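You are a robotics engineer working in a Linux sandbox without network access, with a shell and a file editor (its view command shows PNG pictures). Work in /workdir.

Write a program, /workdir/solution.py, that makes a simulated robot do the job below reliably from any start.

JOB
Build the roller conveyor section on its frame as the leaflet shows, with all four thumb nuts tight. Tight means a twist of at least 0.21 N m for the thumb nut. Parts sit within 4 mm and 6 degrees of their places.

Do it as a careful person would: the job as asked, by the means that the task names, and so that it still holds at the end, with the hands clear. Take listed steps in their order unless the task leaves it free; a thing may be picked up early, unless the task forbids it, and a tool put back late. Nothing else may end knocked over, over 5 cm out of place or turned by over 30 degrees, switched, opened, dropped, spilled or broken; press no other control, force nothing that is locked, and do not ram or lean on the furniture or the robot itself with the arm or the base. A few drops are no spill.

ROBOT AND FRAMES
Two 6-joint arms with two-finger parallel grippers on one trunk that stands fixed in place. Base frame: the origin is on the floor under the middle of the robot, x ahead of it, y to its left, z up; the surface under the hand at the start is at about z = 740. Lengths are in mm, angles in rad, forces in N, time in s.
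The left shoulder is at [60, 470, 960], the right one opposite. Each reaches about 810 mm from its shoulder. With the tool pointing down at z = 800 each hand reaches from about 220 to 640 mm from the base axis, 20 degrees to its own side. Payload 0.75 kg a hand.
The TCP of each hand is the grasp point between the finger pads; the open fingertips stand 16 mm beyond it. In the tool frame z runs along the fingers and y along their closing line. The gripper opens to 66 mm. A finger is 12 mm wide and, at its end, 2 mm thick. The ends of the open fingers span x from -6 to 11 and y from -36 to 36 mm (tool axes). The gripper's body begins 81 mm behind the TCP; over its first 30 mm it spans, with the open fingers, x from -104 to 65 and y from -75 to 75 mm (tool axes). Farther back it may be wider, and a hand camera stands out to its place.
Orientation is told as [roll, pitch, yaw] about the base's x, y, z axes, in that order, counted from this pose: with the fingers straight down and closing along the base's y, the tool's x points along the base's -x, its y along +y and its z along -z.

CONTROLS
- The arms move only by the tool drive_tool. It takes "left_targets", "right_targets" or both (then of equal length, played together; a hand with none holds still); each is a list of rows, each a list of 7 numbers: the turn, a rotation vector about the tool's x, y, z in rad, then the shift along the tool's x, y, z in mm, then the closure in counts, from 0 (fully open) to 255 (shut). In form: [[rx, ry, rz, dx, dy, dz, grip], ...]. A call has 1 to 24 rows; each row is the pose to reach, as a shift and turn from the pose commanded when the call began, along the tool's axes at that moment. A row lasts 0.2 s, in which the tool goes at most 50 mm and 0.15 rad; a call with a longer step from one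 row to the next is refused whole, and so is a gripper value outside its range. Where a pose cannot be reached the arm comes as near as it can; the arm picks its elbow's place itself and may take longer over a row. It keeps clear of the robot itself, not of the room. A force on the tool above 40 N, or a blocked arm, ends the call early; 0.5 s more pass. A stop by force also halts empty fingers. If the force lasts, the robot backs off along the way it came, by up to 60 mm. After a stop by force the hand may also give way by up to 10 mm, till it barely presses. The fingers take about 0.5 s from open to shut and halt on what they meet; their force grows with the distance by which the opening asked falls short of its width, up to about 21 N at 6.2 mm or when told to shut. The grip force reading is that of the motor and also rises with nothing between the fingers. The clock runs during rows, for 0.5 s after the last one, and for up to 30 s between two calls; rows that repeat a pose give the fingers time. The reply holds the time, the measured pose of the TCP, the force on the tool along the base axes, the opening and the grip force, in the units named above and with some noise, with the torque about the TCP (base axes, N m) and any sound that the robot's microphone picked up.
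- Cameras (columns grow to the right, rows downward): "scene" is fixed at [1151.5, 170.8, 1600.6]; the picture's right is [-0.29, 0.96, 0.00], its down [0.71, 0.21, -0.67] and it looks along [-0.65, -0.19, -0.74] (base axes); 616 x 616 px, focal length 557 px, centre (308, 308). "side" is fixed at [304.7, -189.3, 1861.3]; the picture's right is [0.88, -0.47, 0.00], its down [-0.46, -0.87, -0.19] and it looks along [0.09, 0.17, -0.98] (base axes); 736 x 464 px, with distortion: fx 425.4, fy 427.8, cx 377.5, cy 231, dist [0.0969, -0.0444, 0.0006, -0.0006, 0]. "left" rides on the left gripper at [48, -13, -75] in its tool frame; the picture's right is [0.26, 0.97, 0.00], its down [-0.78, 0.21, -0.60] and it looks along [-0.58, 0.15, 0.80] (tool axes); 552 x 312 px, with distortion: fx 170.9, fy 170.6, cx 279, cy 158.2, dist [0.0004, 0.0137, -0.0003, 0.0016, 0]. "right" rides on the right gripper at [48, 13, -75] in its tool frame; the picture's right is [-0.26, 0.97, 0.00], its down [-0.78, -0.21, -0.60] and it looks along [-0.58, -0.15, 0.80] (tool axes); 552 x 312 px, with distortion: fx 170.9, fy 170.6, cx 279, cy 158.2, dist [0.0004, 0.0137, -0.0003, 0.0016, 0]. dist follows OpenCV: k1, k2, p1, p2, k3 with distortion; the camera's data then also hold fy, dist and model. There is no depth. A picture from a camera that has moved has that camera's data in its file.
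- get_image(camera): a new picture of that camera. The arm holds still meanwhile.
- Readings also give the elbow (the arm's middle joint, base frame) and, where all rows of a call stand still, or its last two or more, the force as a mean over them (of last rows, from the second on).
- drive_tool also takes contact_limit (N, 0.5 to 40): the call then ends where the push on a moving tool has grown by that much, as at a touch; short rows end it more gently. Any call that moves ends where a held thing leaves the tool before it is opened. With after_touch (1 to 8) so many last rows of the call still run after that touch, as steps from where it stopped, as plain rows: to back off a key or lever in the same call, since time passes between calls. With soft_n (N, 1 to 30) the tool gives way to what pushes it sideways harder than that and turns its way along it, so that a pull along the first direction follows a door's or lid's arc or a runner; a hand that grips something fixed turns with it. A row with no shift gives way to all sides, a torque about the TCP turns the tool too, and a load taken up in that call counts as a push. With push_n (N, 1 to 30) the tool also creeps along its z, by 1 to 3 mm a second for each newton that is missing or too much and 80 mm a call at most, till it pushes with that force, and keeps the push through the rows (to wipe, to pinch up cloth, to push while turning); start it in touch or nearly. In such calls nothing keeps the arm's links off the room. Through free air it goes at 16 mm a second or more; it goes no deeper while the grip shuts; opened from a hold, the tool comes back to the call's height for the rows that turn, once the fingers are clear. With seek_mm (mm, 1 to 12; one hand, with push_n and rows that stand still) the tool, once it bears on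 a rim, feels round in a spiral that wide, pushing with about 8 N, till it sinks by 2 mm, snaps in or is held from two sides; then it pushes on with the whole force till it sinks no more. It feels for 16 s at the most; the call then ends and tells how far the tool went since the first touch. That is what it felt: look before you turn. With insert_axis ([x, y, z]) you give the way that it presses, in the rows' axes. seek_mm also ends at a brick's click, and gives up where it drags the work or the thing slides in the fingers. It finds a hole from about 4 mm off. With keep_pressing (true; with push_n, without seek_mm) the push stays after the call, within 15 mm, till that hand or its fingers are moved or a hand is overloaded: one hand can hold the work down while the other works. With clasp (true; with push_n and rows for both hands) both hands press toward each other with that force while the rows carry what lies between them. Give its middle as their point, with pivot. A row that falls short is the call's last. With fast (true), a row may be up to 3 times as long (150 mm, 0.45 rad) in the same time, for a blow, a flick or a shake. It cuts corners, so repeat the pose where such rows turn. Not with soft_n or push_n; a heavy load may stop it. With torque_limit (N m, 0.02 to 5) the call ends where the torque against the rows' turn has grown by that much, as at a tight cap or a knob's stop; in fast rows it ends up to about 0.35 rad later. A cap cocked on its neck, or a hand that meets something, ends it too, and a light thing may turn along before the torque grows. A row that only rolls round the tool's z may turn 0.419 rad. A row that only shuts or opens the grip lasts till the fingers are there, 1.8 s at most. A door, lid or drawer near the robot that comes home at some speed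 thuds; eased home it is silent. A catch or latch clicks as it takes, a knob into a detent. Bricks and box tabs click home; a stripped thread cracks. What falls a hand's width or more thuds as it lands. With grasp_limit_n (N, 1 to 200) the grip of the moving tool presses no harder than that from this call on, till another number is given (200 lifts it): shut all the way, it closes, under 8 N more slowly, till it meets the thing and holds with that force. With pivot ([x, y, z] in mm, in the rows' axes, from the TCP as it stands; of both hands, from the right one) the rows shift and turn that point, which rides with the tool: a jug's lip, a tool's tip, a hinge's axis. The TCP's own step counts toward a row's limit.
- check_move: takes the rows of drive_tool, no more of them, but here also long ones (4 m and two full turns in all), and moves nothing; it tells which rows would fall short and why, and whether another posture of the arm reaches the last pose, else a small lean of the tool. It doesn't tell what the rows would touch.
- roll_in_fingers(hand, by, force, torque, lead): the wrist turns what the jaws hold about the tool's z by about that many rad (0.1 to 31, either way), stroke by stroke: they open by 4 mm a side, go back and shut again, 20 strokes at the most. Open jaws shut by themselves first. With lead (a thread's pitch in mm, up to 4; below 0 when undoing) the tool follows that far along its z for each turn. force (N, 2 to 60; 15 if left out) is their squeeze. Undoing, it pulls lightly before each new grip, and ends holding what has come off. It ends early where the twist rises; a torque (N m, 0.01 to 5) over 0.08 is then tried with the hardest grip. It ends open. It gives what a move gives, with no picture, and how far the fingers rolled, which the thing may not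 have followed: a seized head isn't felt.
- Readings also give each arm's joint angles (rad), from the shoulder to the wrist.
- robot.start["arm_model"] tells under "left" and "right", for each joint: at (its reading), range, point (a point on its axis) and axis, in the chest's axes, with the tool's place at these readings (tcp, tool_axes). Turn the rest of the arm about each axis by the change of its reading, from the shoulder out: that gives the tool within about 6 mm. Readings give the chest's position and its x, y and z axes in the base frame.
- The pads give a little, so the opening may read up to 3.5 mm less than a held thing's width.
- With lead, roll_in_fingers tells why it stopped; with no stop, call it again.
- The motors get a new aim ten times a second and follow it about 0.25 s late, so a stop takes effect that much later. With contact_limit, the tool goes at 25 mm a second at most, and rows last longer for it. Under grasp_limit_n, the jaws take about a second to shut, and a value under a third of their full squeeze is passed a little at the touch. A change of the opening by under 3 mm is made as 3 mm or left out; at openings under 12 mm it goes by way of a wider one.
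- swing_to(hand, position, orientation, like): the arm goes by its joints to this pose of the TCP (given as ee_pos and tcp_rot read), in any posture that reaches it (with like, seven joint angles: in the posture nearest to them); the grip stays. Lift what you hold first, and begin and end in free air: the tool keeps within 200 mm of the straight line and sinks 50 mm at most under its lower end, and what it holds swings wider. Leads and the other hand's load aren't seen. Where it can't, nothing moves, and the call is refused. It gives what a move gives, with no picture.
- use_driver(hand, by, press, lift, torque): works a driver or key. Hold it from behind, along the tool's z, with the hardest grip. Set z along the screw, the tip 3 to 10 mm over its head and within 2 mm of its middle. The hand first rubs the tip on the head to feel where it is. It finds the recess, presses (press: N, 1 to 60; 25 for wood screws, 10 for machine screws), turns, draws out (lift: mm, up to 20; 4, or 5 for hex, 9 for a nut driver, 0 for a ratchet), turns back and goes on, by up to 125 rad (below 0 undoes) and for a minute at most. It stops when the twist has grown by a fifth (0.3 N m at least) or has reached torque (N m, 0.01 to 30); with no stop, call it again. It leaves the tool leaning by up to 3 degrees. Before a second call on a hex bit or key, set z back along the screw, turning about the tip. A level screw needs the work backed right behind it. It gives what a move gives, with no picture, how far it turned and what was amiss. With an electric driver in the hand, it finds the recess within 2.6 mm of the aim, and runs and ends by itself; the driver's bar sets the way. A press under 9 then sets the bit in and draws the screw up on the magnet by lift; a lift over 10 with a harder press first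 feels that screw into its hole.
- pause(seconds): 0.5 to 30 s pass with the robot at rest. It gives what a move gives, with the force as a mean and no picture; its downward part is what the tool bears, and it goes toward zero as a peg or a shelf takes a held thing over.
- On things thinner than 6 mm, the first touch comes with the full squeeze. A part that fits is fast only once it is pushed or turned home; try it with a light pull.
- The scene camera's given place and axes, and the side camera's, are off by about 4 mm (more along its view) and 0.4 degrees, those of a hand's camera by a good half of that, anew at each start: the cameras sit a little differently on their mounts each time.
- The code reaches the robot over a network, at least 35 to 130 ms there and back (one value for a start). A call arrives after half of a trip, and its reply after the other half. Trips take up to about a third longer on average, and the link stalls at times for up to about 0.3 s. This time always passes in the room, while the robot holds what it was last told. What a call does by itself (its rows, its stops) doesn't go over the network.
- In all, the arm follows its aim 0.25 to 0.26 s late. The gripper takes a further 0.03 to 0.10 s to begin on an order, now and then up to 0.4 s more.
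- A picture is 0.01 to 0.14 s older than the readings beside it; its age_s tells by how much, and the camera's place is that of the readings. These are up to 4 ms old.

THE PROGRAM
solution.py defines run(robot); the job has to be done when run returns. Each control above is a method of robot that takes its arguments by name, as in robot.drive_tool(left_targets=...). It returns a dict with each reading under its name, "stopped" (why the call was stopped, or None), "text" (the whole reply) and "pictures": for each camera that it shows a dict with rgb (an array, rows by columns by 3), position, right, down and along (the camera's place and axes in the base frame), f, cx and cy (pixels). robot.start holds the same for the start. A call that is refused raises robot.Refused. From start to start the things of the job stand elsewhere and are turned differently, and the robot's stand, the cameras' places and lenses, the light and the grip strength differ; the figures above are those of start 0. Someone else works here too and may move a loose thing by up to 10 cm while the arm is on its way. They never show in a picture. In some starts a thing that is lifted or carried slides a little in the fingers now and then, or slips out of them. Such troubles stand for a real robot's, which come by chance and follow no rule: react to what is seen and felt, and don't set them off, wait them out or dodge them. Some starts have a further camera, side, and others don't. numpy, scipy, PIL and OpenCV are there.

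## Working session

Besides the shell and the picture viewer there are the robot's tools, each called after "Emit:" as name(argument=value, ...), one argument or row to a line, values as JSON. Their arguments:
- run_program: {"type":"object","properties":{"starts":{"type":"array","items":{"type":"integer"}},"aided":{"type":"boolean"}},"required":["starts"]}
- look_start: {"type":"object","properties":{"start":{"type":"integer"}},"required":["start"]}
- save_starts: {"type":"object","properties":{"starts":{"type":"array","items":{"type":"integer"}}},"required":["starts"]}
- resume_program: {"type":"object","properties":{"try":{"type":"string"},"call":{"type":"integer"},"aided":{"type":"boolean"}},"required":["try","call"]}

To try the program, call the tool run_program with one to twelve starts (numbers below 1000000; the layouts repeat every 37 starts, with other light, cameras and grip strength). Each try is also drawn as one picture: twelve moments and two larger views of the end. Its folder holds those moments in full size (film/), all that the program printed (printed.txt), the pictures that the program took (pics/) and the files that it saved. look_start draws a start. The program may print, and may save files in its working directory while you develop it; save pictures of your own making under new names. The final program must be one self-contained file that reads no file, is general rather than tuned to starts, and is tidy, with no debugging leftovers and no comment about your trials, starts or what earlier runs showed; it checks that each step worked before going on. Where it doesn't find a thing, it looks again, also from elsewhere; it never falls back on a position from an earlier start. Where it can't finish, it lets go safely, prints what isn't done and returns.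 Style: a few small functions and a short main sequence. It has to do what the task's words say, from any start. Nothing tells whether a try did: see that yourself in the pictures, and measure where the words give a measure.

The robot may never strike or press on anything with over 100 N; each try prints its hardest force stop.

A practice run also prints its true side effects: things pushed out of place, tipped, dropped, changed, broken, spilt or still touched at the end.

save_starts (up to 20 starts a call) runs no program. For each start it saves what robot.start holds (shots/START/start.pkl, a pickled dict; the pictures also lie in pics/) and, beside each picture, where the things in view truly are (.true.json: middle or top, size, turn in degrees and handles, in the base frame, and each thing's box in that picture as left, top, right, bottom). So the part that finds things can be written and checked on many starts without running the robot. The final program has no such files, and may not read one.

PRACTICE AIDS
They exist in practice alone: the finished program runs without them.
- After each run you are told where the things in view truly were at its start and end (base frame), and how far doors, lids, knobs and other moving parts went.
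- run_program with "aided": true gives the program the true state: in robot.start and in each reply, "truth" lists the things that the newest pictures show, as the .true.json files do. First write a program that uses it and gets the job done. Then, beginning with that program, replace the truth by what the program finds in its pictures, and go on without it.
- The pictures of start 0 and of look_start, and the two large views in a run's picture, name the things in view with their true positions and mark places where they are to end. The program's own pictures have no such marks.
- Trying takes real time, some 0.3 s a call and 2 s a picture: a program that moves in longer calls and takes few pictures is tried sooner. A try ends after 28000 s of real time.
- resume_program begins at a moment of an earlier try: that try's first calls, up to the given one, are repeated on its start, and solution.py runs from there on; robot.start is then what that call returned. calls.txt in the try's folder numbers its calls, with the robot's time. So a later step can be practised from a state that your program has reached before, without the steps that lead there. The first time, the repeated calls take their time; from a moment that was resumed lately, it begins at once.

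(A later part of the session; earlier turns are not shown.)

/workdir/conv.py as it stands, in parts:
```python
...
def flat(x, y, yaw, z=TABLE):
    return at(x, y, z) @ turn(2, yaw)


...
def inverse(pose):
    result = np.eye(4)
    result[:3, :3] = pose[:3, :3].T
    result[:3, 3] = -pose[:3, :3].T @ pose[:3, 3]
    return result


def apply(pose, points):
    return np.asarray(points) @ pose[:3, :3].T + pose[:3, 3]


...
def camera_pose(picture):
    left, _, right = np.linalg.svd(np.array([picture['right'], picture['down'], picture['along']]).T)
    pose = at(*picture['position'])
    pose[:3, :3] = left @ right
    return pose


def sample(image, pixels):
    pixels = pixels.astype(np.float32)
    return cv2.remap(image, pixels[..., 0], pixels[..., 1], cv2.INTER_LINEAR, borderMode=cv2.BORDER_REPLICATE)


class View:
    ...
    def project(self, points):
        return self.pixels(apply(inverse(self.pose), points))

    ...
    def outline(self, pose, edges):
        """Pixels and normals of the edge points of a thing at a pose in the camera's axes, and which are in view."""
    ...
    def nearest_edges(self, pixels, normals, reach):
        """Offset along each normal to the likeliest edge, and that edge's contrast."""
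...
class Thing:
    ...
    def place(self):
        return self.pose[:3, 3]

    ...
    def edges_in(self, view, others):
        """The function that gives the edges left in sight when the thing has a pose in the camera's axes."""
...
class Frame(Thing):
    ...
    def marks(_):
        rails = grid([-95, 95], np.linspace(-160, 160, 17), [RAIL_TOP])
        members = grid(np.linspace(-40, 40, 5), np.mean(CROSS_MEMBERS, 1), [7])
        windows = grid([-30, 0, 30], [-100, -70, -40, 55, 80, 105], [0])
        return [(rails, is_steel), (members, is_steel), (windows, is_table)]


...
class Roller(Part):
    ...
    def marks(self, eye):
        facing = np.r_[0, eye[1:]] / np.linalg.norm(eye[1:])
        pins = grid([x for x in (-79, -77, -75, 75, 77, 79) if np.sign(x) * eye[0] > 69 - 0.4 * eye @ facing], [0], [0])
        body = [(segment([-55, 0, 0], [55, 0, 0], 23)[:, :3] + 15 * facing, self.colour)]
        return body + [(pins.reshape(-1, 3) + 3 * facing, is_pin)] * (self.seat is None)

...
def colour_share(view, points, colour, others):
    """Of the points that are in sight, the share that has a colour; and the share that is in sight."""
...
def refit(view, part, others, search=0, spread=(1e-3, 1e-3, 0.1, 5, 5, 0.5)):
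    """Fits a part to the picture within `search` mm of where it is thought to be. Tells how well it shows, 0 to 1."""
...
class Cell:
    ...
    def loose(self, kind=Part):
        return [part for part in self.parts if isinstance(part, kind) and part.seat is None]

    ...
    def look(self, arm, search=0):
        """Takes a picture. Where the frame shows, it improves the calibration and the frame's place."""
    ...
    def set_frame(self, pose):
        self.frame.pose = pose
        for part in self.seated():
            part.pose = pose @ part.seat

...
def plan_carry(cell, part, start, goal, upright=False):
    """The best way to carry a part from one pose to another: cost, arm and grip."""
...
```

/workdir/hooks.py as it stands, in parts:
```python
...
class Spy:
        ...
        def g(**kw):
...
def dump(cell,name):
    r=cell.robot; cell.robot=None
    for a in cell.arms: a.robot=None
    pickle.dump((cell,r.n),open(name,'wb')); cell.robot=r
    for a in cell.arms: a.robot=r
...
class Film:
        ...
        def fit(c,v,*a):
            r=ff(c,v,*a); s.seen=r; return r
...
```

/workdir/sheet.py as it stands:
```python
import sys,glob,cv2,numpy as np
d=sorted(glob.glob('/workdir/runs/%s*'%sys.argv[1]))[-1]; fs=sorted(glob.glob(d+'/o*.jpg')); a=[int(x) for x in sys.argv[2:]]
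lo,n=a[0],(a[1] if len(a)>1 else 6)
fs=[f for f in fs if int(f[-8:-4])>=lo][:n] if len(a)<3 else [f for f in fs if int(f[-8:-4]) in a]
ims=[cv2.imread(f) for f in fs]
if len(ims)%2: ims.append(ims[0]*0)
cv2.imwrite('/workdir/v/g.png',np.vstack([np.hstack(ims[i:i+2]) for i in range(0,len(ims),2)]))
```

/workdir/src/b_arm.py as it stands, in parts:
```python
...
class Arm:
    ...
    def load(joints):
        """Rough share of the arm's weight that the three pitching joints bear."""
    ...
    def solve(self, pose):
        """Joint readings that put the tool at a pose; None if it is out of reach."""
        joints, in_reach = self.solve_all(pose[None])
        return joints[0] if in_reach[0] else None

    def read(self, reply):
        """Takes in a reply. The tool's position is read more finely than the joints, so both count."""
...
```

```bash
cd /workdir && cat src/e_find.py src/c_view.py
```

```text
# ---------------------------------------------------------------- finding things

def poses_around(pose, xs, ys, yaws):
    """The pose, shifted along its own x and y and turned about its z in all the given ways."""
    shifts = grid(xs, ys, [0]) @ pose[:3, :3].T
    poses = np.repeat([pose @ turn(2, yaw) for yaw in yaws], len(shifts), axis=0)
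    poses[:, :3, 3] += np.tile(shifts, (len(yaws), 1))
    return poses


def steps(reach, stride):
    return stride * np.arange(-round(reach / stride), round(reach / stride) + 1)


def in_sight(view, points, others):
    """Which points none of some things hides."""
    hidden = [other.hides(apply(inverse(other.pose), points), apply(inverse(other.pose), view.pose[:3, 3])) for other in others]
    return ~np.any([np.zeros(len(points), bool)] + hidden, 0)


def colour_share(view, points, colour, others):
    """Of the points that are in sight, the share that has a colour; and the share that is in sight."""
    if not len(points):
        return 1.0, 0.0
    pixels = view.project(points)
    seen = view.sees(pixels) & in_sight(view, points, others)
    return (colour(*sample(view.rgb, pixels[None])[0].T)[seen].mean() if seen.any() else 1.0), seen.mean()


def candidates(view, kind):
    """Parts of a kind that the picture's colours suggest on the table top, the likeliest first."""
    cell, eye = (2.0 if kind is Nut else 3.0), view.pose[:3, 3]
    xs, ys = np.meshgrid(eye[0] + steps(450, cell), eye[1] + steps(450, cell), indexing='ij')
    coloured, chart, seen = view.coloured(kind.colour), 1, True
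    for height in kind.heights:
        pixels = view.project(np.dstack([xs, ys, np.full_like(xs, TABLE + height)]))
        chart, seen = np.minimum(chart, sample(coloured, pixels)), seen & view.sees(pixels)
    chart = np.where(seen, chart, 0.4).astype(np.float32)
    u, v = np.meshgrid(*[steps(kind.size[0] / 2 + 14, cell)] * 2, indexing='ij')
    yaws = [0] if kind is Nut else np.linspace(0, np.pi, int(kind.size[0] / 4.6), endpoint=False)
    scores = np.array([cv2.filter2D(chart, -1, kind.footprint(u * np.cos(a) + v * np.sin(a), v * np.cos(a) - u * np.sin(a)))
                       for a in yaws])
    best, found = scores.max(0), []
    peaks = np.argwhere((best > 0.6) & (best == cv2.dilate(best, np.ones((7, 7)))))
    for i, j in sorted(peaks, key=lambda peak: -best[tuple(peak)])[:200]:
        part = kind(flat(xs[i, j], ys[i, j], yaws[scores[:, i, j].argmax()], TABLE + kind.rest))
        if all(other.distance(part.place[None])[0] > 8 for other in found):
            found.append(part)
    return found


def refit(view, part, others, search=0, spread=(1e-3, 1e-3, 0.1, 5, 5, 0.5)):
    """Fits a part to the picture within `search` mm of where it is thought to be. Tells how well it shows, 0 to 1."""
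    others = [other for other in others if other is not part]
    seen, edges_at = inverse(view.pose) @ part.pose, part.edges_in(view, others)
    if search and len(edges_at(seen)):
        yaws = [0] if isinstance(part, Nut) else steps(search, 1.5) * 1.5 / part.size[0]
        poses = poses_around(seen, steps(search, 1.5), steps(search, 1.5), yaws)
        seen = view.best_match(poses, edges_at(seen), 0.6, part.marks(inverse(seen)[:3, 3]))
    seen, information, share, _ = view.fit(seen, edges_at, spread, (2.5, 2, 1.5, 1.5))
    part.pose = view.pose @ seen
    part.doubt = np.sqrt(np.diag(np.linalg.inv(information))[3:5].max())
    marks = [colour_share(view, apply(part.pose, points), colour, others) for points, colour in part.marks(inverse(seen)[:3, 3])]
    return share * np.prod([mark[0] for mark in marks]) * (marks[0][1] > 0.25)


def on_table(view, part, frame):
    """Whether the table top shows around both ends of a part, and the part does not reach into the frame."""
    ends = [colour_share(view, apply(part.pose, circle([x, 0, -part.rest], 2, 30, 16)[:, :3]), is_table, [frame, part])
            for x in (-part.size[0] / 2, part.size[0] / 2)]
    return all(share > 0.25 for share, _ in ends) and frame.distance(part.spine()).min() > 8


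def parts_in(view, kind, frame):
    """The loose parts of a kind that a picture shows, each with the quality of its sighting."""
    found = [part for part in candidates(view, kind) if on_table(view, part, frame)][:kind.count + 4]
    for part in found:
        part.quality = refit(view, part, [frame], 9) * on_table(view, part, frame) / (1 + (part.doubt / part.leeway) ** 4)
    return [part for part in found if part.quality > 0.3]

# ---------------------------------------------------------------- pictures and edge fitting

Fit = collections.namedtuple('Fit', 'pose information share count')


def camera_pose(picture):
    left, _, right = np.linalg.svd(np.array([picture['right'], picture['down'], picture['along']]).T)
    pose = at(*picture['position'])
    pose[:3, :3] = left @ right
    return pose


def sample(image, pixels):
    pixels = pixels.astype(np.float32)
    return cv2.remap(image, pixels[..., 0], pixels[..., 1], cv2.INTER_LINEAR, borderMode=cv2.BORDER_REPLICATE)


class View:
    """A picture with its camera; `usable` leaves out the border and the hand's own fingers."""

    def __init__(self, picture, pose):
        self.pose = pose
        self.rgb = picture['rgb'].astype(np.float32)
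        self.light = 255 * (self.rgb / 255) ** 1.8
        self.focal = np.array([picture['f'], picture.get('fy', picture['f'])])
        self.centre = np.array([picture['cx'], picture['cy']]) - 0.5
        self.lens = picture.get('dist', np.zeros(5))
        self.usable = np.pad(np.ones(np.subtract(self.rgb.shape[:2], 8), np.float32), 4)

    def pixels(self, points):
        """Where points, given in the camera's axes, show in the picture."""
        k1, k2, p1, p2, k3 = self.lens
        depth = np.maximum(points[..., 2], 1e-3)
        x, y = points[..., 0] / depth, points[..., 1] / depth
        r2 = np.minimum(x * x + y * y, 5)
        gain = 1 + r2 * (k1 + r2 * (k2 + r2 * k3))
        return np.stack([x * gain + 2 * p1 * x * y + p2 * (r2 + 2 * x * x),
                         y * gain + p1 * (r2 + 2 * y * y) + 2 * p2 * x * y], -1) * self.focal + self.centre

    def project(self, points):
        return self.pixels(apply(inverse(self.pose), points))

    def sees(self, pixels):
        return sample(self.usable, pixels.reshape(1, -1, 2) if pixels.ndim < 3 else pixels).reshape(pixels.shape[:-1]) > 0.99

    def outline(self, pose, edges):
        """Pixels and normals of the edge points of a thing at a pose in the camera's axes, and which are in view."""
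        points = apply(pose, edges[:, :3])
        pixels = self.pixels(points)
        along = self.pixels(points + 0.5 * edges[:, 3:] @ pose[:3, :3].T) - pixels
        length = np.linalg.norm(along, axis=1) + 1e-9
        seen = self.sees(pixels) & (length * points[:, 2] > 0.12 * self.focal[0])
        return pixels, along[:, ::-1] * [-1, 1] / length[:, None], seen

    def nearest_edges(self, pixels, normals, reach):
        """Offset along each normal to the likeliest edge, and that edge's contrast."""
        offsets = np.arange(-reach - 1, reach + 1.01, 0.5)
        line = pixels[:, None] + offsets[None, :, None] * normals[:, None]
        along = (normals[:, ::-1] * [1, -1])[:, None]
        profile = sum(sample(self.light, line + k * along) for k in (-0.8, 0, 0.8)) / 3
        slope = np.linalg.norm(profile[:, 2:] - profile[:, :-2], axis=2)
        inner, offsets = slope[:, 1:-1], offsets[2:-2]
        peaks = (inner >= slope[:, :-2]) & (inner > slope[:, 2:]) & (inner > 0.35 * slope.max(1, keepdims=True))
        score = np.minimum(inner, 40) * peaks * np.exp(-0.5 * (offsets / (0.6 * reach)) ** 2)
        best = score.argmax(1)
        before, peak, after = (slope[range(len(best)), best + k] for k in range(3))
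        shift = 0.25 * (before - after) / np.minimum(before - 2 * peak + after, -1e-6)
        return offsets[best] + shift, peak * (score.max(1) > 0)

    def coloured(self, colour):
        return colour(*np.moveaxis(self.rgb, 2, 0)).astype(np.float32)

    def best_match(self, poses, edges, blur, marks=()):
        """Of many poses in the camera's axes, the one at which a thing's edges and coloured marks suit the picture."""
        image = cv2.GaussianBlur(self.light, (0, 0), 0.7 * blur)
        gx, gy = cv2.Sobel(image, -1, 1, 0) / 8, cv2.Sobel(image, -1, 0, 1) / 8
        field = np.dstack([(gx * gx - gy * gy).sum(2), (2 * gx * gy).sum(2)])
        field *= (self.usable / ((gx * gx + gy * gy).sum(2) + 150))[..., None]
        field, scores = cv2.GaussianBlur(field, (0, 0), blur), []
        edges = edges[::len(edges) // 150 + 1]
        marks = [(spots, cv2.GaussianBlur(self.coloured(colour), (0, 0), 1) * self.usable) for spots, colour in marks if len(spots)]
        for batch in np.array_split(poses, len(poses) // 2000 + 1):
            turns = batch[:, :3, :3].transpose(0, 2, 1)
            points = edges[:, :3] @ turns + batch[:, None, :3, 3]
            pixels = self.pixels(points)
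            dx, dy = np.moveaxis(self.pixels(points + edges[:, 3:] @ turns) - pixels, -1, 0)
            doubled = np.stack([dy * dy - dx * dx, -2 * dx * dy], -1) / (dx * dx + dy * dy + 1e-9)[..., None]
            scores.append((sample(field, pixels) * doubled).sum(2).mean(1) + 0.5 * sum(
                sample(chart, self.pixels(spots @ turns + batch[:, None, :3, 3])).mean(1) for spots, chart in marks))
        return poses[np.concatenate(scores).argmax()]

    def fit(self, pose, edges_at, spread, reaches=(5, 4, 3, 2.5, 2, 2)):
        """Fits a thing's pose in the camera's axes to the edges in the picture.

        edges_at(pose) gives the thing's unhidden edge points, spread how far each of its six motions may
        go (or an information matrix). Returns the pose, its information matrix, and the share and number of edge points that match.
        """
        start, prior = pose, spread if np.ndim(spread) == 2 else np.diag(np.array(spread, float) ** -2)
        nudges = [from_step(step) for step in np.diag(np.repeat([1e-4, 1e-2], 3))]
        for reach in reaches:
            edges = edges_at(pose)
            pixels, normals, seen = self.outline(pose, edges) if len(edges) else ([], [], [])
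            if sum(seen) < 10:
                return start, prior, 0.0, 0
            points, pixels, normals = edges[seen, :3], pixels[seen], normals[seen]
            offsets, contrast = self.nearest_edges(pixels, normals, reach)
            slopes = np.array([((self.pixels(apply(pose @ nudge, points)) - pixels) * normals).sum(1)
                               for nudge in nudges]).T / np.repeat([1e-4, 1e-2], 3)
            trust, step, gone = 4 * np.clip(contrast / 25, 0, 1) * (contrast > 7), np.zeros(6), step_between(start, pose)
            for _ in range(6):
                weights = trust / (1 + ((offsets - slopes @ step) * 5 / reach) ** 2) ** 2
                information = slopes.T @ (weights[:, None] * slopes) + prior
                step = np.linalg.solve(information, slopes.T @ (weights * offsets) - prior @ gone)
            pose = pose @ from_step(step)
        matches = (abs(offsets - slopes @ step) < 0.8) & (contrast > 7)
        return Fit(pose, information, matches.mean(), int(matches.sum()))
```

```bash
cd /workdir && python3 sheet.py 058_start96 122 152 182 212; ls runs/058_start96/*.pkl; ls runs/058_start96/pics | sed -n 1,100p | tr '\n' ' '
```

```text
runs/058_start96/s118.pkl
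runs/058_start96/s148.pkl
runs/058_start96/s178.pkl
runs/058_start96/s208.pkl
runs/058_start96/s61.pkl
000_left.json 000_left.png 000_right.json 000_right.png 000_scene.json 000_scene.png 000_side.json 000_side.png 005_left.json 005_left.png 007_left.json 007_left.png 010_left.json 010_left.png 015_left.json 015_left.png 019_left.json 019_left.png 023_left.json 023_left.png 027_left.json 027_left.png 031_right.json 031_right.png 033_right.json 033_right.png 038_right.json 038_right.png 042_right.json 042_right.png 046_right.json 046_right.png 050_right.json 050_right.png 054_left.json 054_left.png 056_left.json 056_left.png 059_left.json 059_left.png 062_left.json 062_left.png 064_left.json 064_left.png 068_right.json 068_right.png 071_right.json 071_right.png 073_right.json 073_right.png 076_right.json 076_right.png 078_right.json 078_right.png 082_right.json 082_right.png 085_right.json 085_right.png 108_left.json 108_left.png 114_left.json 114_left.png 120_left.json 120_left.png 122_left.json 122_left.png 125_left.json 125_left.png 127_left.json 127_left.png 130_left.json 130_left.png 132_left.json 132_left.png 136_right.json 136_right.png 138_right.json 138_right.png 140_right.json 140_right.png 143_right.json 143_right.png 145_right.json 145_right.png 150_left.json 150_left.png 155_left.json 155_left.png 157_left.json 157_left.png 160_left.json 160_left.png 162_left.json 162_left.png 164_left.json 164_left.png 167_left.json 167_left.png 170_right.json 170_right.png 
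```

View /workdir/v/g.png

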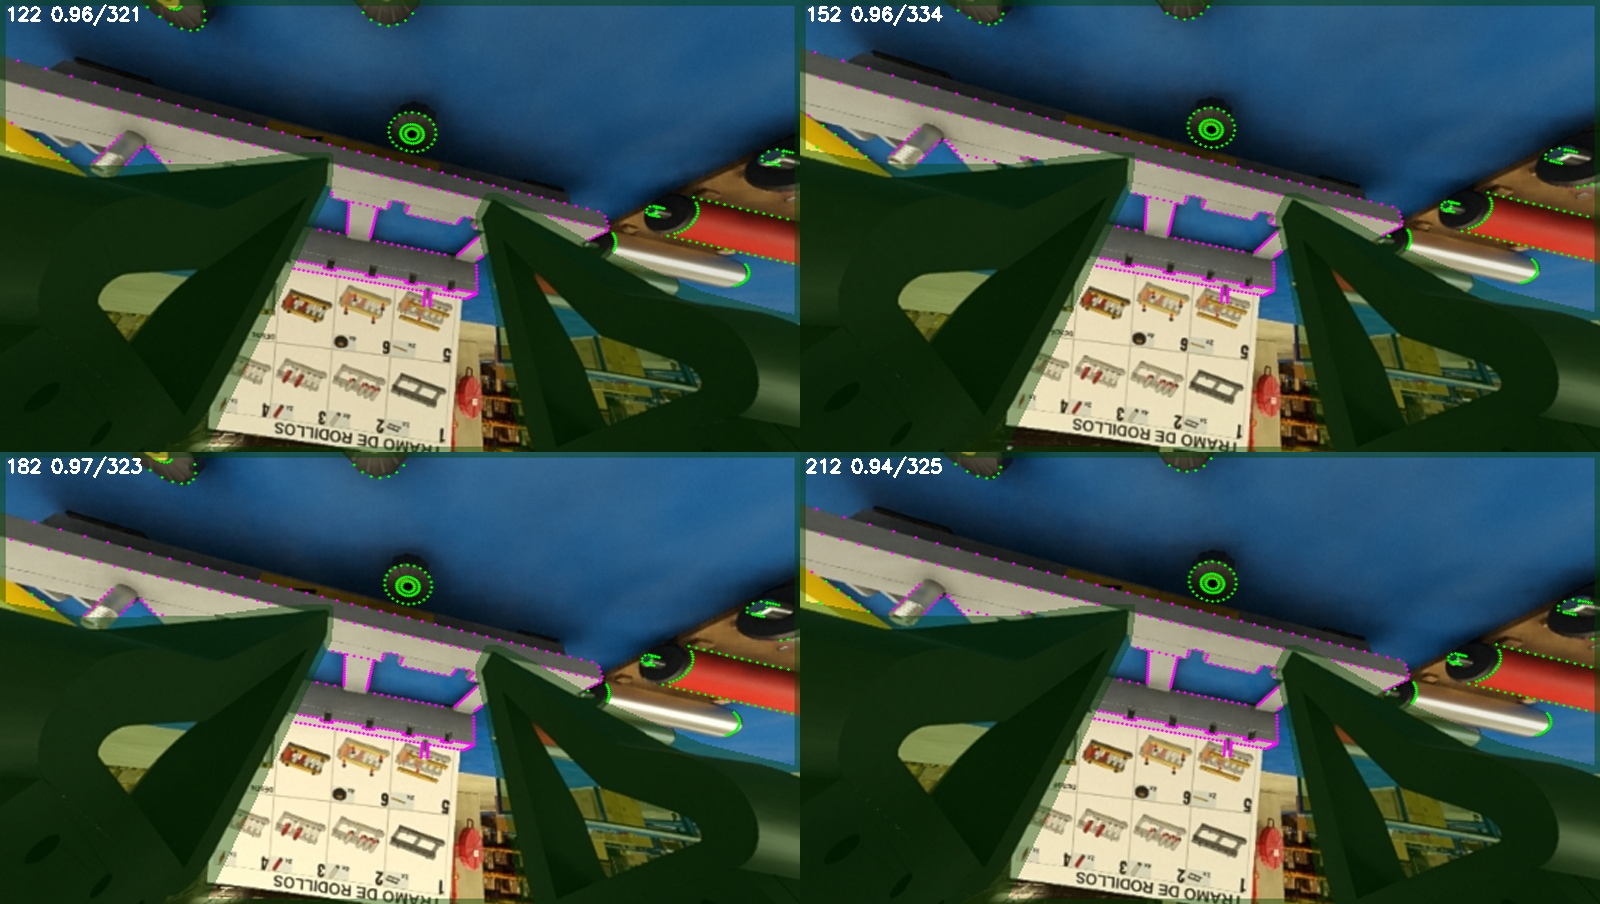

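```bash
cd /workdir && cat runs/058_start96/calls.txt | sed -n 118,124p | cut -c1-150; python3 - <<'E'
import cv2,glob,numpy as np
fs=sorted(glob.glob('/workdir/runs/058_start96/pics/*_left.png'))
print([f[-12:-9] for f in fs])
E
```

```text
118 227.8 s get_image
119 231.4 s swing_to
120 235.4 s drive_tool
121 237.0 s drive_tool
122 237.2 s get_image
123 239.0 s drive_tool
124 241.0 s swing_to
['000', '005', '007', '010', '015', '019', '023', '027', '054', '056', '059', '062', '064', '108', '114', '120', '122', '125', '127', '130', '132', '150', '155', '157', '160', '162', '164', '167', '184', '189', '191', '194', '196', '198', '200', '217', '223', '225', '227', '229', '231', '234', '250']
```

```bash
cd /workdir && cat > solution.py <<'E'
import pickle
def run(robot):
    r=robot.get_image(camera='left')
    pickle.dump(r,open('/workdir/v/probe96.pkl','wb')) if 0 else pickle.dump(r,open('probe.pkl','wb'))
E
```

```text
(no output)
```

Emit:
resume_program(
  try="058_start96",
  call=121,
)

```text
start 96: the program ran to its end; ended at 237 s after 1 calls; force stops 0; side effects: none; picture: runs/059_start96/film.png
truly, at the start (base frame, mm): steel roller middle [343.0, 345.0, 761.0], turned 0.0 degrees; steel roller middle [451.0, 345.0, 761.0], turned 180.0 degrees; steel roller middle [499.0, 345.0, 761.0], turned 0.0 degrees; brake roller middle [395.0, 345.0, 761.0], turned 0.0 degrees; steel roller middle [603.0, 345.0, 761.0], turned 0.0 degrees; brake roller middle [551.0, 345.0, 761.0], turned 0.0 degrees; end stop middle [520.0, -315.0, 789.0], turned -90.0 degrees; guide bar middle [547.0, -433.0, 748.0], turned 162.0 degrees; guide bar middle [500.0, -231.0, 748.0], turned -4.0 degrees; thumb nut middle [325.0, 56.0, 748.0],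 turned 147.0 degrees; thumb nut middle [302.0, 115.0, 748.0], turned 61.0 degrees; thumb nut middle [353.0, -32.0, 748.0], turned -174.0 degrees; thumb nut middle [342.0, -171.0, 748.0], turned -167.0 degrees; conveyor frame middle [500.0, 50.0, 777.0], turned -90.0 degrees
truly, at the end (base frame, mm): steel roller middle [343.0, 345.0, 761.0], turned 0.0 degrees; steel roller middle [451.0, 345.0, 761.0], turned 180.0 degrees; steel roller middle [499.0, 345.0, 761.0], turned 0.0 degrees; brake roller middle [395.0, 345.0, 761.0], turned 0.0 degrees; steel roller middle [603.0, 345.0, 761.0], turned 0.0 degrees; brake roller middle [551.0, 345.0, 761.0], turned 0.0 degrees; end stop middle [520.0, -315.0, 789.0], turned -90.0 degrees; guide bar middle [547.0, -433.0, 748.0], turned 162.0 degrees; guide bar middle [500.0, -231.0, 748.0], turned -4.0 degrees; thumb nut middle [325.0, 56.0, 748.0], turned 147.0 degrees; thumb nut middle [388.0, 84.0, 748.0], turned 64.0 degrees; thumb nut middle [353.0, -32.0, 748.0], turned -174.0 degrees; thumb nut middle [431.0, -493.0, 748.0], turned 148.0 degrees; conveyor frame middle [500.0, 50.0, 777.0], turned -90.0 degrees; conveyor leaflet middle [797.0, 59.0, 873.0], turned -75.0 degrees
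```

```bash
cd /workdir && cat > /tmp/p.py <<'E'
import sys; sys.path.insert(0,'/workdir')
from hooks import *
r=pickle.load(open('/workdir/runs/059_start96/probe.pkl','rb'))
cell,n=pickle.load(open('/workdir/runs/058_start96/s118.pkl','rb'))
class R:
    def get_image(s,camera): return r
cell.robot=R(); arm=cell.arms[0]; arm.read(r)
v=cell.look(arm)
nut=min(cell.loose(Nut),key=lambda p:np.linalg.norm(p.place[:2]-[388,84]))
print(refit(v,nut,cell.things,4.5,(1e-3, 1e-3, 0.015, 2, 2, 0.5)),nut.place)
seen=inverse(v.pose)@nut.pose; ea=nut.edges_in(v,[t for t in cell.things if t is not nut])
print(v.fit(seen,ea,(1e-3,1e-3,.015,2,2,.5),(2.5,2,1.5,1.5))[2:])
E=ea(seen); px,nn,ok=v.outline(seen,E); o,c=v.nearest_edges(px,nn,1.5); print(c.round(0),o.round(1))
for pts,col in nut.marks(None):
    P=apply(nut.pose,pts); print(colour_share(v,P,col,[]), sample(v.rgb,v.project(P)[None])[0].round(0).tolist())
u=v.project(nut.place[None])[0].astype(int)
im=v.rgb[u[1]-35:u[1]+35,u[0]-50:u[0]+50,::-1]
im=cv2.resize(np.hstack([im,255*(im/255)**.5]).astype(np.uint8),None,fx=6,fy=6,interpolation=cv2.INTER_CUBIC); cv2.imwrite('/workdir/v/g.png',im)
E
python3 /tmp/p.py
```

```text
Traceback (most recent call last):
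  File "/tmp/p.py", line 7, in <module>
    cell.robot=R(); arm=cell.arms[0]; arm.read(r)
                                      ~~~~~~~~^^^
  File "/workdir/conv.py", line 183, in read
    joints = np.delete(np.array(reply[self.name + '_joint angles'], float), 2)
                                ~~~~~^^^^^^^^^^^^^^^^^^^^^^^^^^^^^
KeyError: 'left_joint angles'
```

View /workdir/v/g.png

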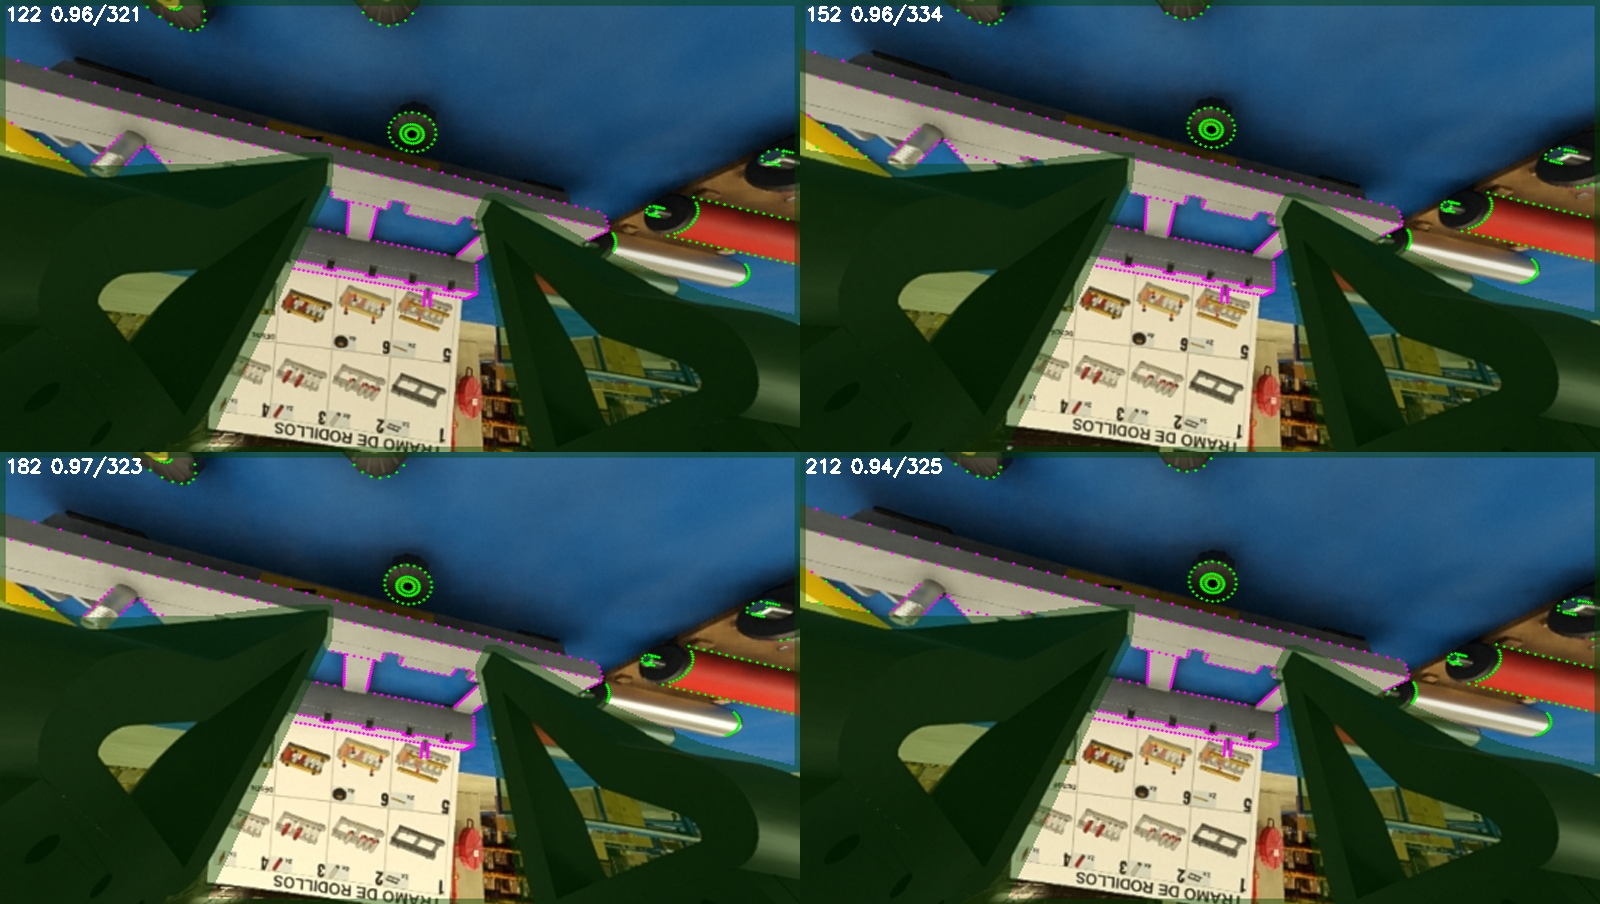

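```bash
cd /workdir && python3 - <<'E'
s=open('/tmp/p.py').read()
s=s.replace("arm.read(r)","""
T=camera_pose(r['pictures']['left'])@inverse(arm.mount); e=arm.errors.copy(); arm.errors[:]=0; arm.joints=arm.solve(T); arm.errors[:]=e; arm.width=66""")
open('/tmp/p.py','w').write(s)
E
python3 /tmp/p.py
```

```text
0.37037037037037035 [388.97  86.35 748.46]
(np.float64(0.5555555555555556), 40)
[10.  9.  9. 12. 13. 16. 19. 24. 27. 27. 32. 38. 41. 41. 41. 43. 46. 44. 44. 52. 50. 48. 42. 36. 31. 30. 25. 19. 16. 14. 11. 10. 10.  9. 12. 19. 29. 35. 43. 49. 55. 69.
 62. 51. 35. 23. 16. 12.  0.  0.  1.  1.  1.  1.  2.  3.  4.  6. 12. 15. 14. 17. 11. 16.  7.  7.  4.  2.  1.  1.  1.  0.] [    0.     -0.1    -0.1    -0.     -0.1    -0.3    -0.3    -0.5    -0.6    -0.8    -0.9    -0.9    -0.9    -1.     -1.1    -1.1    -1.3    -1.3    -1.2    -1.3    -1.2
    -1.     -1.     -0.8    -0.7    -0.6    -0.6    -0.5    -0.4    -0.3    -0.2    -0.1     0.5     0.5     0.6     0.6     0.4     0.2     0.     -0.2    -0.      0.
     0.     -0.      0.      0.1     0.4     0.6 42330.3 48839.4    -0.1     0.3    -0.3     0.     -0.2     0.4    -0.1     0.7    -0.1     0.5    -0.1     0.9    -0.1
     0.4    -0.7    -0.2    -1.4    -1.2    -0.2     0.3     0.4 15348.7]
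(np.float64(1.0), np.float64(1.0)) [[14.0, 12.0, 7.0], [16.0, 14.0, 9.0], [21.0, 19.0, 14.0], [31.0, 28.0, 23.0], [39.0, 36.0, 30.0], [47.0, 43.0, 34.0], [55.0, 52.0, 42.0], [59.0, 55.0, 44.0], [55.0, 51.0, 42.0], [38.0, 35.0, 28.0], [23.0, 20.0, 16.0], [16.0, 13.0, 9.0]]
(np.float64(0.6666666666666666), np.float64(1.0)) [[50.0, 34.0, 13.0], [50.0, 34.0, 12.0], [74.0, 53.0, 22.0], [99.0, 73.0, 31.0], [116.0, 87.0, 39.0], [118.0, 90.0, 42.0], [113.0, 87.0, 41.0], [121.0, 93.0, 44.0], [122.0, 93.0, 41.0], [111.0, 82.0, 35.0], [86.0, 61.0, 25.0], [64.0, 45.0, 18.0]]
```

View /workdir/v/g.png

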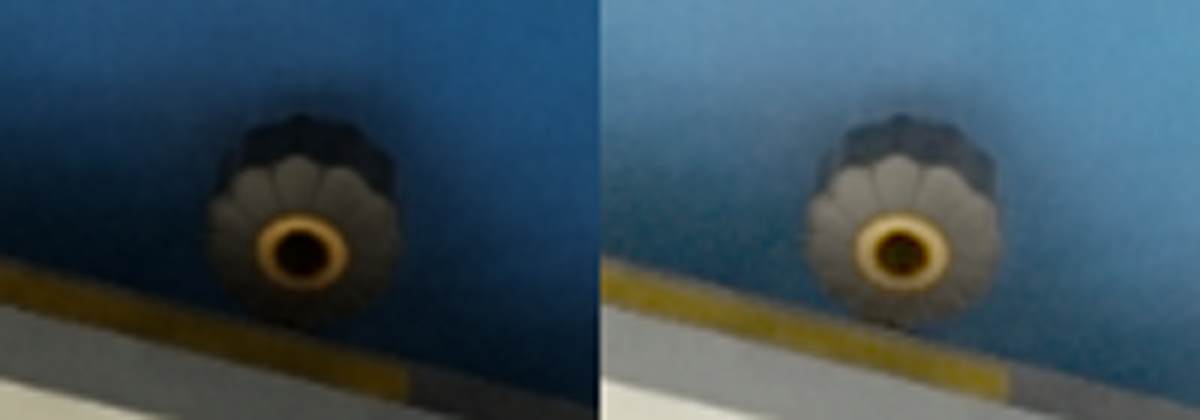

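```bash
cd /workdir && grep -B12 -A6 TROUBLE runs/058_start85/log.txt | cut -c1-160; echo; grep -B5 -A9 TROUBLE runs/058_start95/log.txt | cut -c1-160; for d in runs/05[18]_* runs/049_*; do grep -B3 -A4 'TROUBLE.*\(moved\|not where\)' $d/log.txt | grep -e ' move ' -e FIT -e TRUTH | cut -c1-70 | tr '\n' ';' | sed "s|^|$(basename $d) |;s|$|\n|"; done
```

```text
743 stroke 4.18 0.04 28.40 [ 1.  -0.7  4.9]
749 stroke 3.07 0.03 28.80 [-0.3  0.2  2.8]
754 stroke 1.95 0.02 28.00 [ 0.  -0.3  2.3]
759 stroke 0.84 0.06 28.20 [ 0.3 -0.1  1.8]
764 stroke 0.20 0.00 28.80 [-0.5  2.3  1.7]
777 tighten 0.00 0.04 0.03 0.07 0.02 0.08 0.15 0.13 0.25 0.21 0.07 0.43 0.30 0.46 | 0.03 2.06 28.00
784 seated thumb nut 0.85 [-0.1  0.2  0.   0.3  0.1 -0.2] [382.9 -29. ]
784 FIT thumb nut [ 89. 110.] left 2.7 0.00 [ 0.   0.  11.5]
787 sight thumb nut 0.76 [-0.   0.   0.  -0.   0.2 -0. ]
790 still thumb nut 0.61 [-0.   0.   0.   0.1  0.3 -0. ]
800 slip? (0.21 13) (0.62 38) [-0.   2.  -0.  -0.5 -0.2 -0.9] [-0.   6.7  0.   1.8  0.5 -9.3]
800 held True (0.69 42) [ -0.2   8.    0.    2.    0.9 -12.2] [0.8 2.2 1.  1.5 0.3 1.7]
800 TROUBLE the left arm cannot reach [475.  78. 854.]
817 seated guide bar 0.92 [-0.3  0.   0.   0.2 -0.1 -0.6] [382.8 -29.4]
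817 seated thumb nut 0.57 [ 0.3 -0.1  0.   0.1 -0.6 -0. ] [382.8 -29.4]
817 seated thumb nut 0.86 [-0.1  0.2  0.   0.3  0.2 -0.2] [382.8 -29.4]
817 seated guide bar 1.00 [-0.7 -0.   0.   0.1  0.4 -0. ] [382.8 -29.4]
817 seated thumb nut 0.00 [ 0.  0. -0. -0.  0.  0.] [382.8 -29.4]
817 seated brake roller 0.71 [-0.   0.4 -0.3 -1.  -1.  -1.1] [382.8 -29.4]

465 seated end stop 0.68 [-0.  -0.1  0.7 -1.1 -0.  -0.7] [443.1 -12. ]
465 FIT guide bar [-89.   0.] right 7.0 0.00 [-8.5  0.  12. ]
469 sight guide bar 1.00 [ 0.  -0.   0.1 -0.1 -0.3 -0.1]
475 still guide bar 1.00 [ 0.   0.   0.1  0.1  0.4 -0.2]
479 STOP drive_tool stopped in row 6 (right hand): the held thing left the tool; the commanded pose is now the
479 TROUBLE the right arm was stopped: stopped in row 6 (right hand): the held thing left the tool; the commanded pose is now the measured one
490 seated steel roller 0.85 [ 0.  -0.   0.7  0.7  1.5  0.5] [443.2 -12. ]
490 seated brake roller 0.73 [ 0.  -0.  -0.1 -0.2 -0.3  0.1] [443.2 -12. ]
490 seated brake roller 0.64 [-0.  -0.1  0.2 -0.6  0.  -0.4] [443.2 -12. ]
490 seated steel roller 0.88 [ 0.   0.3 -0.6 -0.8 -1.1 -0.3] [443.2 -12. ]
490 seated end stop 0.74 [-0.1 -0.1  0.4 -1.2 -0.2 -0.5] [443.2 -12. ]
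490 seated steel roller 0.81 [ 0.  -0.   0.8  0.4  1.1  0.2] [443.2 -12. ]
490 seated steel roller 0.62 [-0.   0.4  0.2  0.9 -0.3  0.3] [443.2 -12. ]
511 leaflet [920.9   9.7] 14.08 360.00
511 FIT guide bar [-89.   0.] right 7.0 0.00 [-8.5  0.  12. ]
051_start70 582 TRUTH thumb nut [ 397. -621.  749.] 174.00 0;
051_start72 86 TRUTH thumb nut [361.  44. 748.] -106.00 0;87 TRUTH thumb nut [345.  28. 748.] -106.00 0;115 move thumb nut [339.8  90.9 748.5] [435.  490.  748.5] left 0.91;
058_start92 61 move thumb nut [350.4 155.6 748.5] [435.  440.  748.5] left 0.96;94 move thumb nut [319.3 249.9 748.5] [435.  440.  748.5] left 1.14;
058_start93 79 move thumb nut [411.8  70.3 748.5] [435.  440.  748.5] left 0.96;113 move thumb nut [382.2 154.9 748.5] [435.  440.  748.5] left 0.86;
058_start96 81 move thumb nut [302.8 118.  748.5] [435.  490.  748.5] left 0.89;118 move thumb nut [388.9  85.3 748.5] [435.  490.  748.5] left 7.33;148 move thumb nut [388.5  86.7 748.5] [435.  490.  748.5] left 6.97;178 move thumb nut [388.9  87.1 748.5] [435.  490.  748.5] left 7.30;208 move thumb nut [389.4  86.5 748.5] [435.  490.  748.5] left 7.87;
058_start97 832 FIT thumb nut [ 89. 110.] left 3.0 0.00 [ 0.   0.  11.5];
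058_start98 61 move thumb nut [322.1 142.1 748.5] [435.  490.  748.5] left 0.88;94 move thumb nut [342.7 191.1 748.5] [435.  490.  748.5] left 0.91;
049_start55 424 TRUTH guide bar [ 680. -273.  748.] 171.00 0;
049_start63 641 FIT thumb nut [ -89. -110.] right 2.0 0.00 [ 0.   0.  11.5];687 FIT thumb nut [ -89. -110.] right 2.0 0.00 [ 0.   0.  11.5];
049_start66 82 move thumb nut [233.4 212.4 748.5] [400.  640.  748.5] left 2.74;113 move thumb nut [233.2 211.5 748.5] [400.  640.  748.5] left 2.73;119 TRUTH thumb nut [231. 273. 748.] 70.00 0;120 TRUTH thumb nut [230. 306. 748.] 70.00 0;147 move thumb nut [230.3 311.  748.5] [400.  640.  748.5] left 3.41;166 move thumb nut [297.7 122.5 748.5] [ 420.  -350.   748.5] right 4.;569 TRUTH conveyor leaflet [591. 236. 808.] -102.00 102;
049_start67 108 TRUTH thumb nut [371.  31. 748.] -14.00 0;137 move thumb nut [372.3  30.7 748.5] [430.  390.  748.5] left 0.96;157 move thumb nut [364.1 -73.3 748.5] [440.  480.  748.5] left 3.26;
```

```bash
cd /workdir && python3 - <<'E'
import cv2,glob,numpy as np
d='/workdir/runs/058_start85/'
L=[l.split()[0] for l in open(d+'log.txt') if ' held ' in l]; print(L)
ims=[cv2.imread(d+'o%04d.jpg'%int(n))[120:330,280:540] for n in L[-3:]]
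cv2.imwrite('v/g.png',cv2.resize(np.hstack(ims),None,fx=2,fy=2,interpolation=cv2.INTER_CUBIC))
E
grep -e ' held ' -e gauged runs/058_start85/log.txt | tail -9 | cut -c1-150; sed -n '/^79[0-9] /p;/^80[0-9] /p' runs/058_start85/forces.txt | cut -c1-120
```

```text
['207', '236', '268', '303', '336', '367', '404', '440', '506', '542', '621', '711', '800', '857']
542 held False (0.47 29) [-0.  -0.  -0.   0.4  0.  -0.1] [0.1 0.1 0.1 0.5 0.2 0.8]
545 gauged [-0.  -0.  -0.   0.2  0.1 -0.1] [0.8 0.5] [0.6 1.3]
621 held True (0.48 30) [-0.   0.  -0.   0.8  0.1 -0.2] [0.1 0.1 0.1 0.6 0.2 0.9]
628 gauged [-0.   0.  -0.  -0.3  0.2 -1.3] [1.  0.3] [0.8 1.3]
711 held False (0.54 33) [ 0.  -0.   0.   0.7  0.  -0.5] [0.1 0.1 0.1 0.6 0.2 0.9]
717 gauged [ 0.  -0.   0.  -1.3 -0.2  1.7] [ 0.2 -1. ] [-0.1 -3. ]
800 held True (0.69 42) [ -0.2   8.    0.    2.    0.9 -12.2] [0.8 2.2 1.  1.5 0.3 1.7]
857 held True (0.55 33) [ 0.   0.   0.   0.8  0.1 -1.2] [0.1 0.1 0.1 0.6 0.2 0.9]
867 gauged [ 0.   0.   0.  -0.6 -0.2  0.3] [ 0.4 -0.9] [ 1.3 -1.1]
791 drive l 5 p [425. 580. 759.] F [4. 2. 5.] M [-0.1  0.2  0. ] w 46.0 q [-0.3   0.5   1.97  0.02  0.67 -0.02]
792 drive l 3 p [425. 580. 759.] F [-2.  0.  0.] M [-0.  -0.1  0. ] w 28.0 q [-0.3   0.5   1.97  0.01  0.68 -0.02]
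793 drive l 4 p [426. 580. 781.] F [-2. -1. -8.] M [ 0.1 -0.2 -0. ] w 28.0 q [-0.3   0.45  1.97  0.02  0.74 -0.02]
794 drive l 8 p [426. 580. 915.] F [-0. -1. -8.] M [ 0.  -0.3  0.1] w 28.0 q [-0.3   0.18  1.84  0.02  1.13 -0.02]
795 drive l 24 p [460. 159. 916.] F [-14.  11.  -3.] M [-0.  -0.2  0. ] w 28.0 q [ 0.65  0.58  1.2   0.02  1.37 -0.62]
796 drive l 10 p [467.  82. 914.] F [-18.  17.  -4.] M [-0.2 -0.2  0. ] w 28.0 q [ 0.75  0.84  0.73  0.03  1.58 -0.8 ]
797 drive l 4 p [471.  80. 869.] F [ 2. -3.  4.] M [0.1 0.2 0. ] w 28.0 q [ 0.75  0.89  0.8   0.02  1.46 -0.81]
798 drive l 10 p [470.  80. 866.] F [ 6. -5.  4.] M [ 0.1  0.1 -0. ] w 28.0 q [0.75 0.89 0.81 0.02 1.46 2.79]
799 drive l 3 p [470.  80. 856.] F [ 19. -17.  -0.] M [0.2 0.2 0. ] w 28.0 q [0.75 0.89 0.84 0.02 1.42 2.79]
801 drive l 5 p [467.  84. 917.] F [-2.  1. -8.] M [-0.2 -0.1 -0. ] w 28.0 q [0.75 0.84 0.74 0.02 1.58 2.79]
802 drive l 24 p [435. 430. 914.] F [13. -2. -2.] M [-0.   0.2  0.1] w 28.0 q [ 0.15  0.17  1.86 -0.09  1.13  1.73]
803 drive l 8 p [425. 574. 916.] F [-11.  -4.  -0.] M [-0.   0.2  0.1] w 28.0 q [-0.22  0.13  1.9  -0.12  1.05  1.17]
804 drive l 7 p [423. 574. 804.] F [2. 1. 5.] M [-0.   0.1  0. ] w 28.0 q [-0.22  0.36  2.03 -0.17  0.71  1.24]
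805 drive l 2 p [427. 574. 796.] F [-10.  -2.   3.] M [-0.1  0.2  0. ] w 28.0 q [-0.22  0.38  2.02 -0.17  0.7   1.24]
806 drive l 2 p [424. 575. 795.] F [12.  3. -5.] M [-0.1  0.2  0.1] w 28.0 q [-0.22  0.38  2.03 -0.18  0.69  1.26]
807 drive l 6 p [423. 575. 767.] F [-1. -1. 12.] M [-0.1  0.4  0. ] w 28.0 q [-0.22  0.45  2.03 -0.2   0.62  1.28]
808 drive l 2 p [423. 575. 767.] F [-4. -3.  2.] M [-0.  -0.2 -0.1] w 28.0 q [-0.22  0.45  2.03 -0.2   0.62  1.28]
809 drive l 3 p [423. 575. 767.] F [ 4. -1. -2.] M [0.  0.2 0. ] w 46.0 q [-0.22  0.45  2.03 -0.2   0.62  1.28]
```

View /workdir/v/g.png

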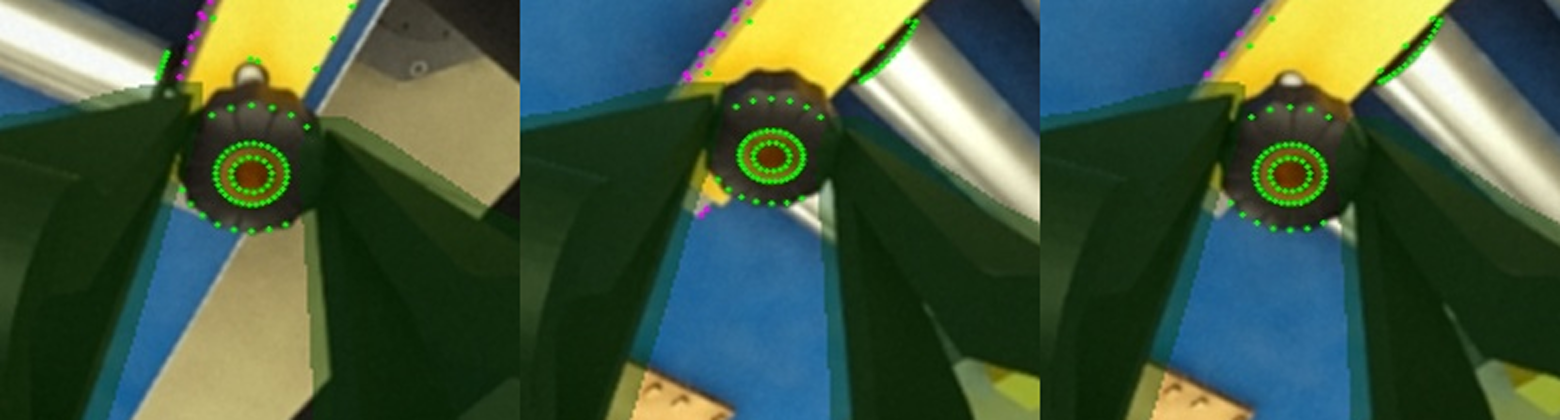

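```bash
cd /workdir && cat > /tmp/p2.py <<'E'
import sys; sys.path.insert(0,'/workdir')
from hooks import *
cell,n=pickle.load(open('/workdir/runs/058_start96/s118.pkl','rb'))
nut=min(cell.loose(Nut),key=lambda p:np.linalg.norm(p.place[:2]-[388,84]))
cell.parts=[p for p in cell.parts if p is nut or not isinstance(p,Nut)]
for fx in (500,550,600):
  cell.set_frame(flat(fx,50,0))
  for y in (-150,-60,30,110,160):
    out=[]
    for x in (99.5,102,105,108,112,116,120,125):
        nut.pose=flat(fx-x,50+y,0,748.5)
        c,a,g=plan_carry(cell,nut,nut.pose,flat(435,490*np.sign(y),0,748.5))
        out.append('%5.1f/%s'%(c,'--' if a is None else '%2d'%round(np.degrees(np.arcsin(g[2,0])))))
    print(fx,y,*out)
E
python3 /tmp/p2.py
```

```text
500 -150  19.8/30  19.1/40  14.9/35  10.7/30   6.7/25   4.5/20   2.8/14   1.4/ 7
500 -60  22.0/45  18.7/40  14.6/35  10.5/30   6.6/25   4.5/20   2.8/14   1.6/ 7
500 30  22.4/45  19.1/40  14.9/35  10.6/30   6.7/25   4.5/20   2.8/14   1.5/ 7
500 110  23.0/45  19.6/40  15.4/35  11.1/30   7.0/25   4.7/20   3.0/14   1.6/ 7
500 160  12.7/20   8.8/20   4.9/14   4.8/14   3.8/14   2.5/ 7   1.7/ 7   1.1/ 0
550 -150  19.6/30  18.9/40  14.7/35  10.6/30   6.6/25   4.4/20   2.7/14   1.4/ 7
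550 -60  21.9/45  18.7/40  14.6/35  10.5/30   6.6/25   4.5/20   3.0/14   1.9/ 7
550 30  22.2/45  19.0/40  14.8/35  10.5/30   6.6/25   4.4/20   2.8/14   1.5/ 7
550 110  22.8/45  19.5/40  15.2/35  10.9/30   6.9/25   4.6/20   2.9/14   1.5/ 7
550 160  11.2/20   7.2/20   4.5/14   4.4/14   3.5/14   2.4/ 7   1.6/ 7   1.1/ 0
600 -150  19.5/30  18.8/40  14.6/35  10.5/30   6.6/25   4.4/20   2.8/14   1.5/ 7
600 -60  21.9/45  18.7/40  14.7/35  10.7/30   6.9/25   5.1/20   4.3/14   3.9/14
600 30  22.1/45  18.9/40  14.7/35  10.5/30   6.6/25   4.4/20   2.8/14   1.6/ 7
600 110  22.6/45  19.3/40  15.0/35  10.8/30   6.7/25   4.5/20   2.8/14   1.5/ 7
600 160  10.5/20   6.5/20   4.3/14   4.1/14   3.4/14   2.3/ 7   1.5/ 7   1.1/ 0
```

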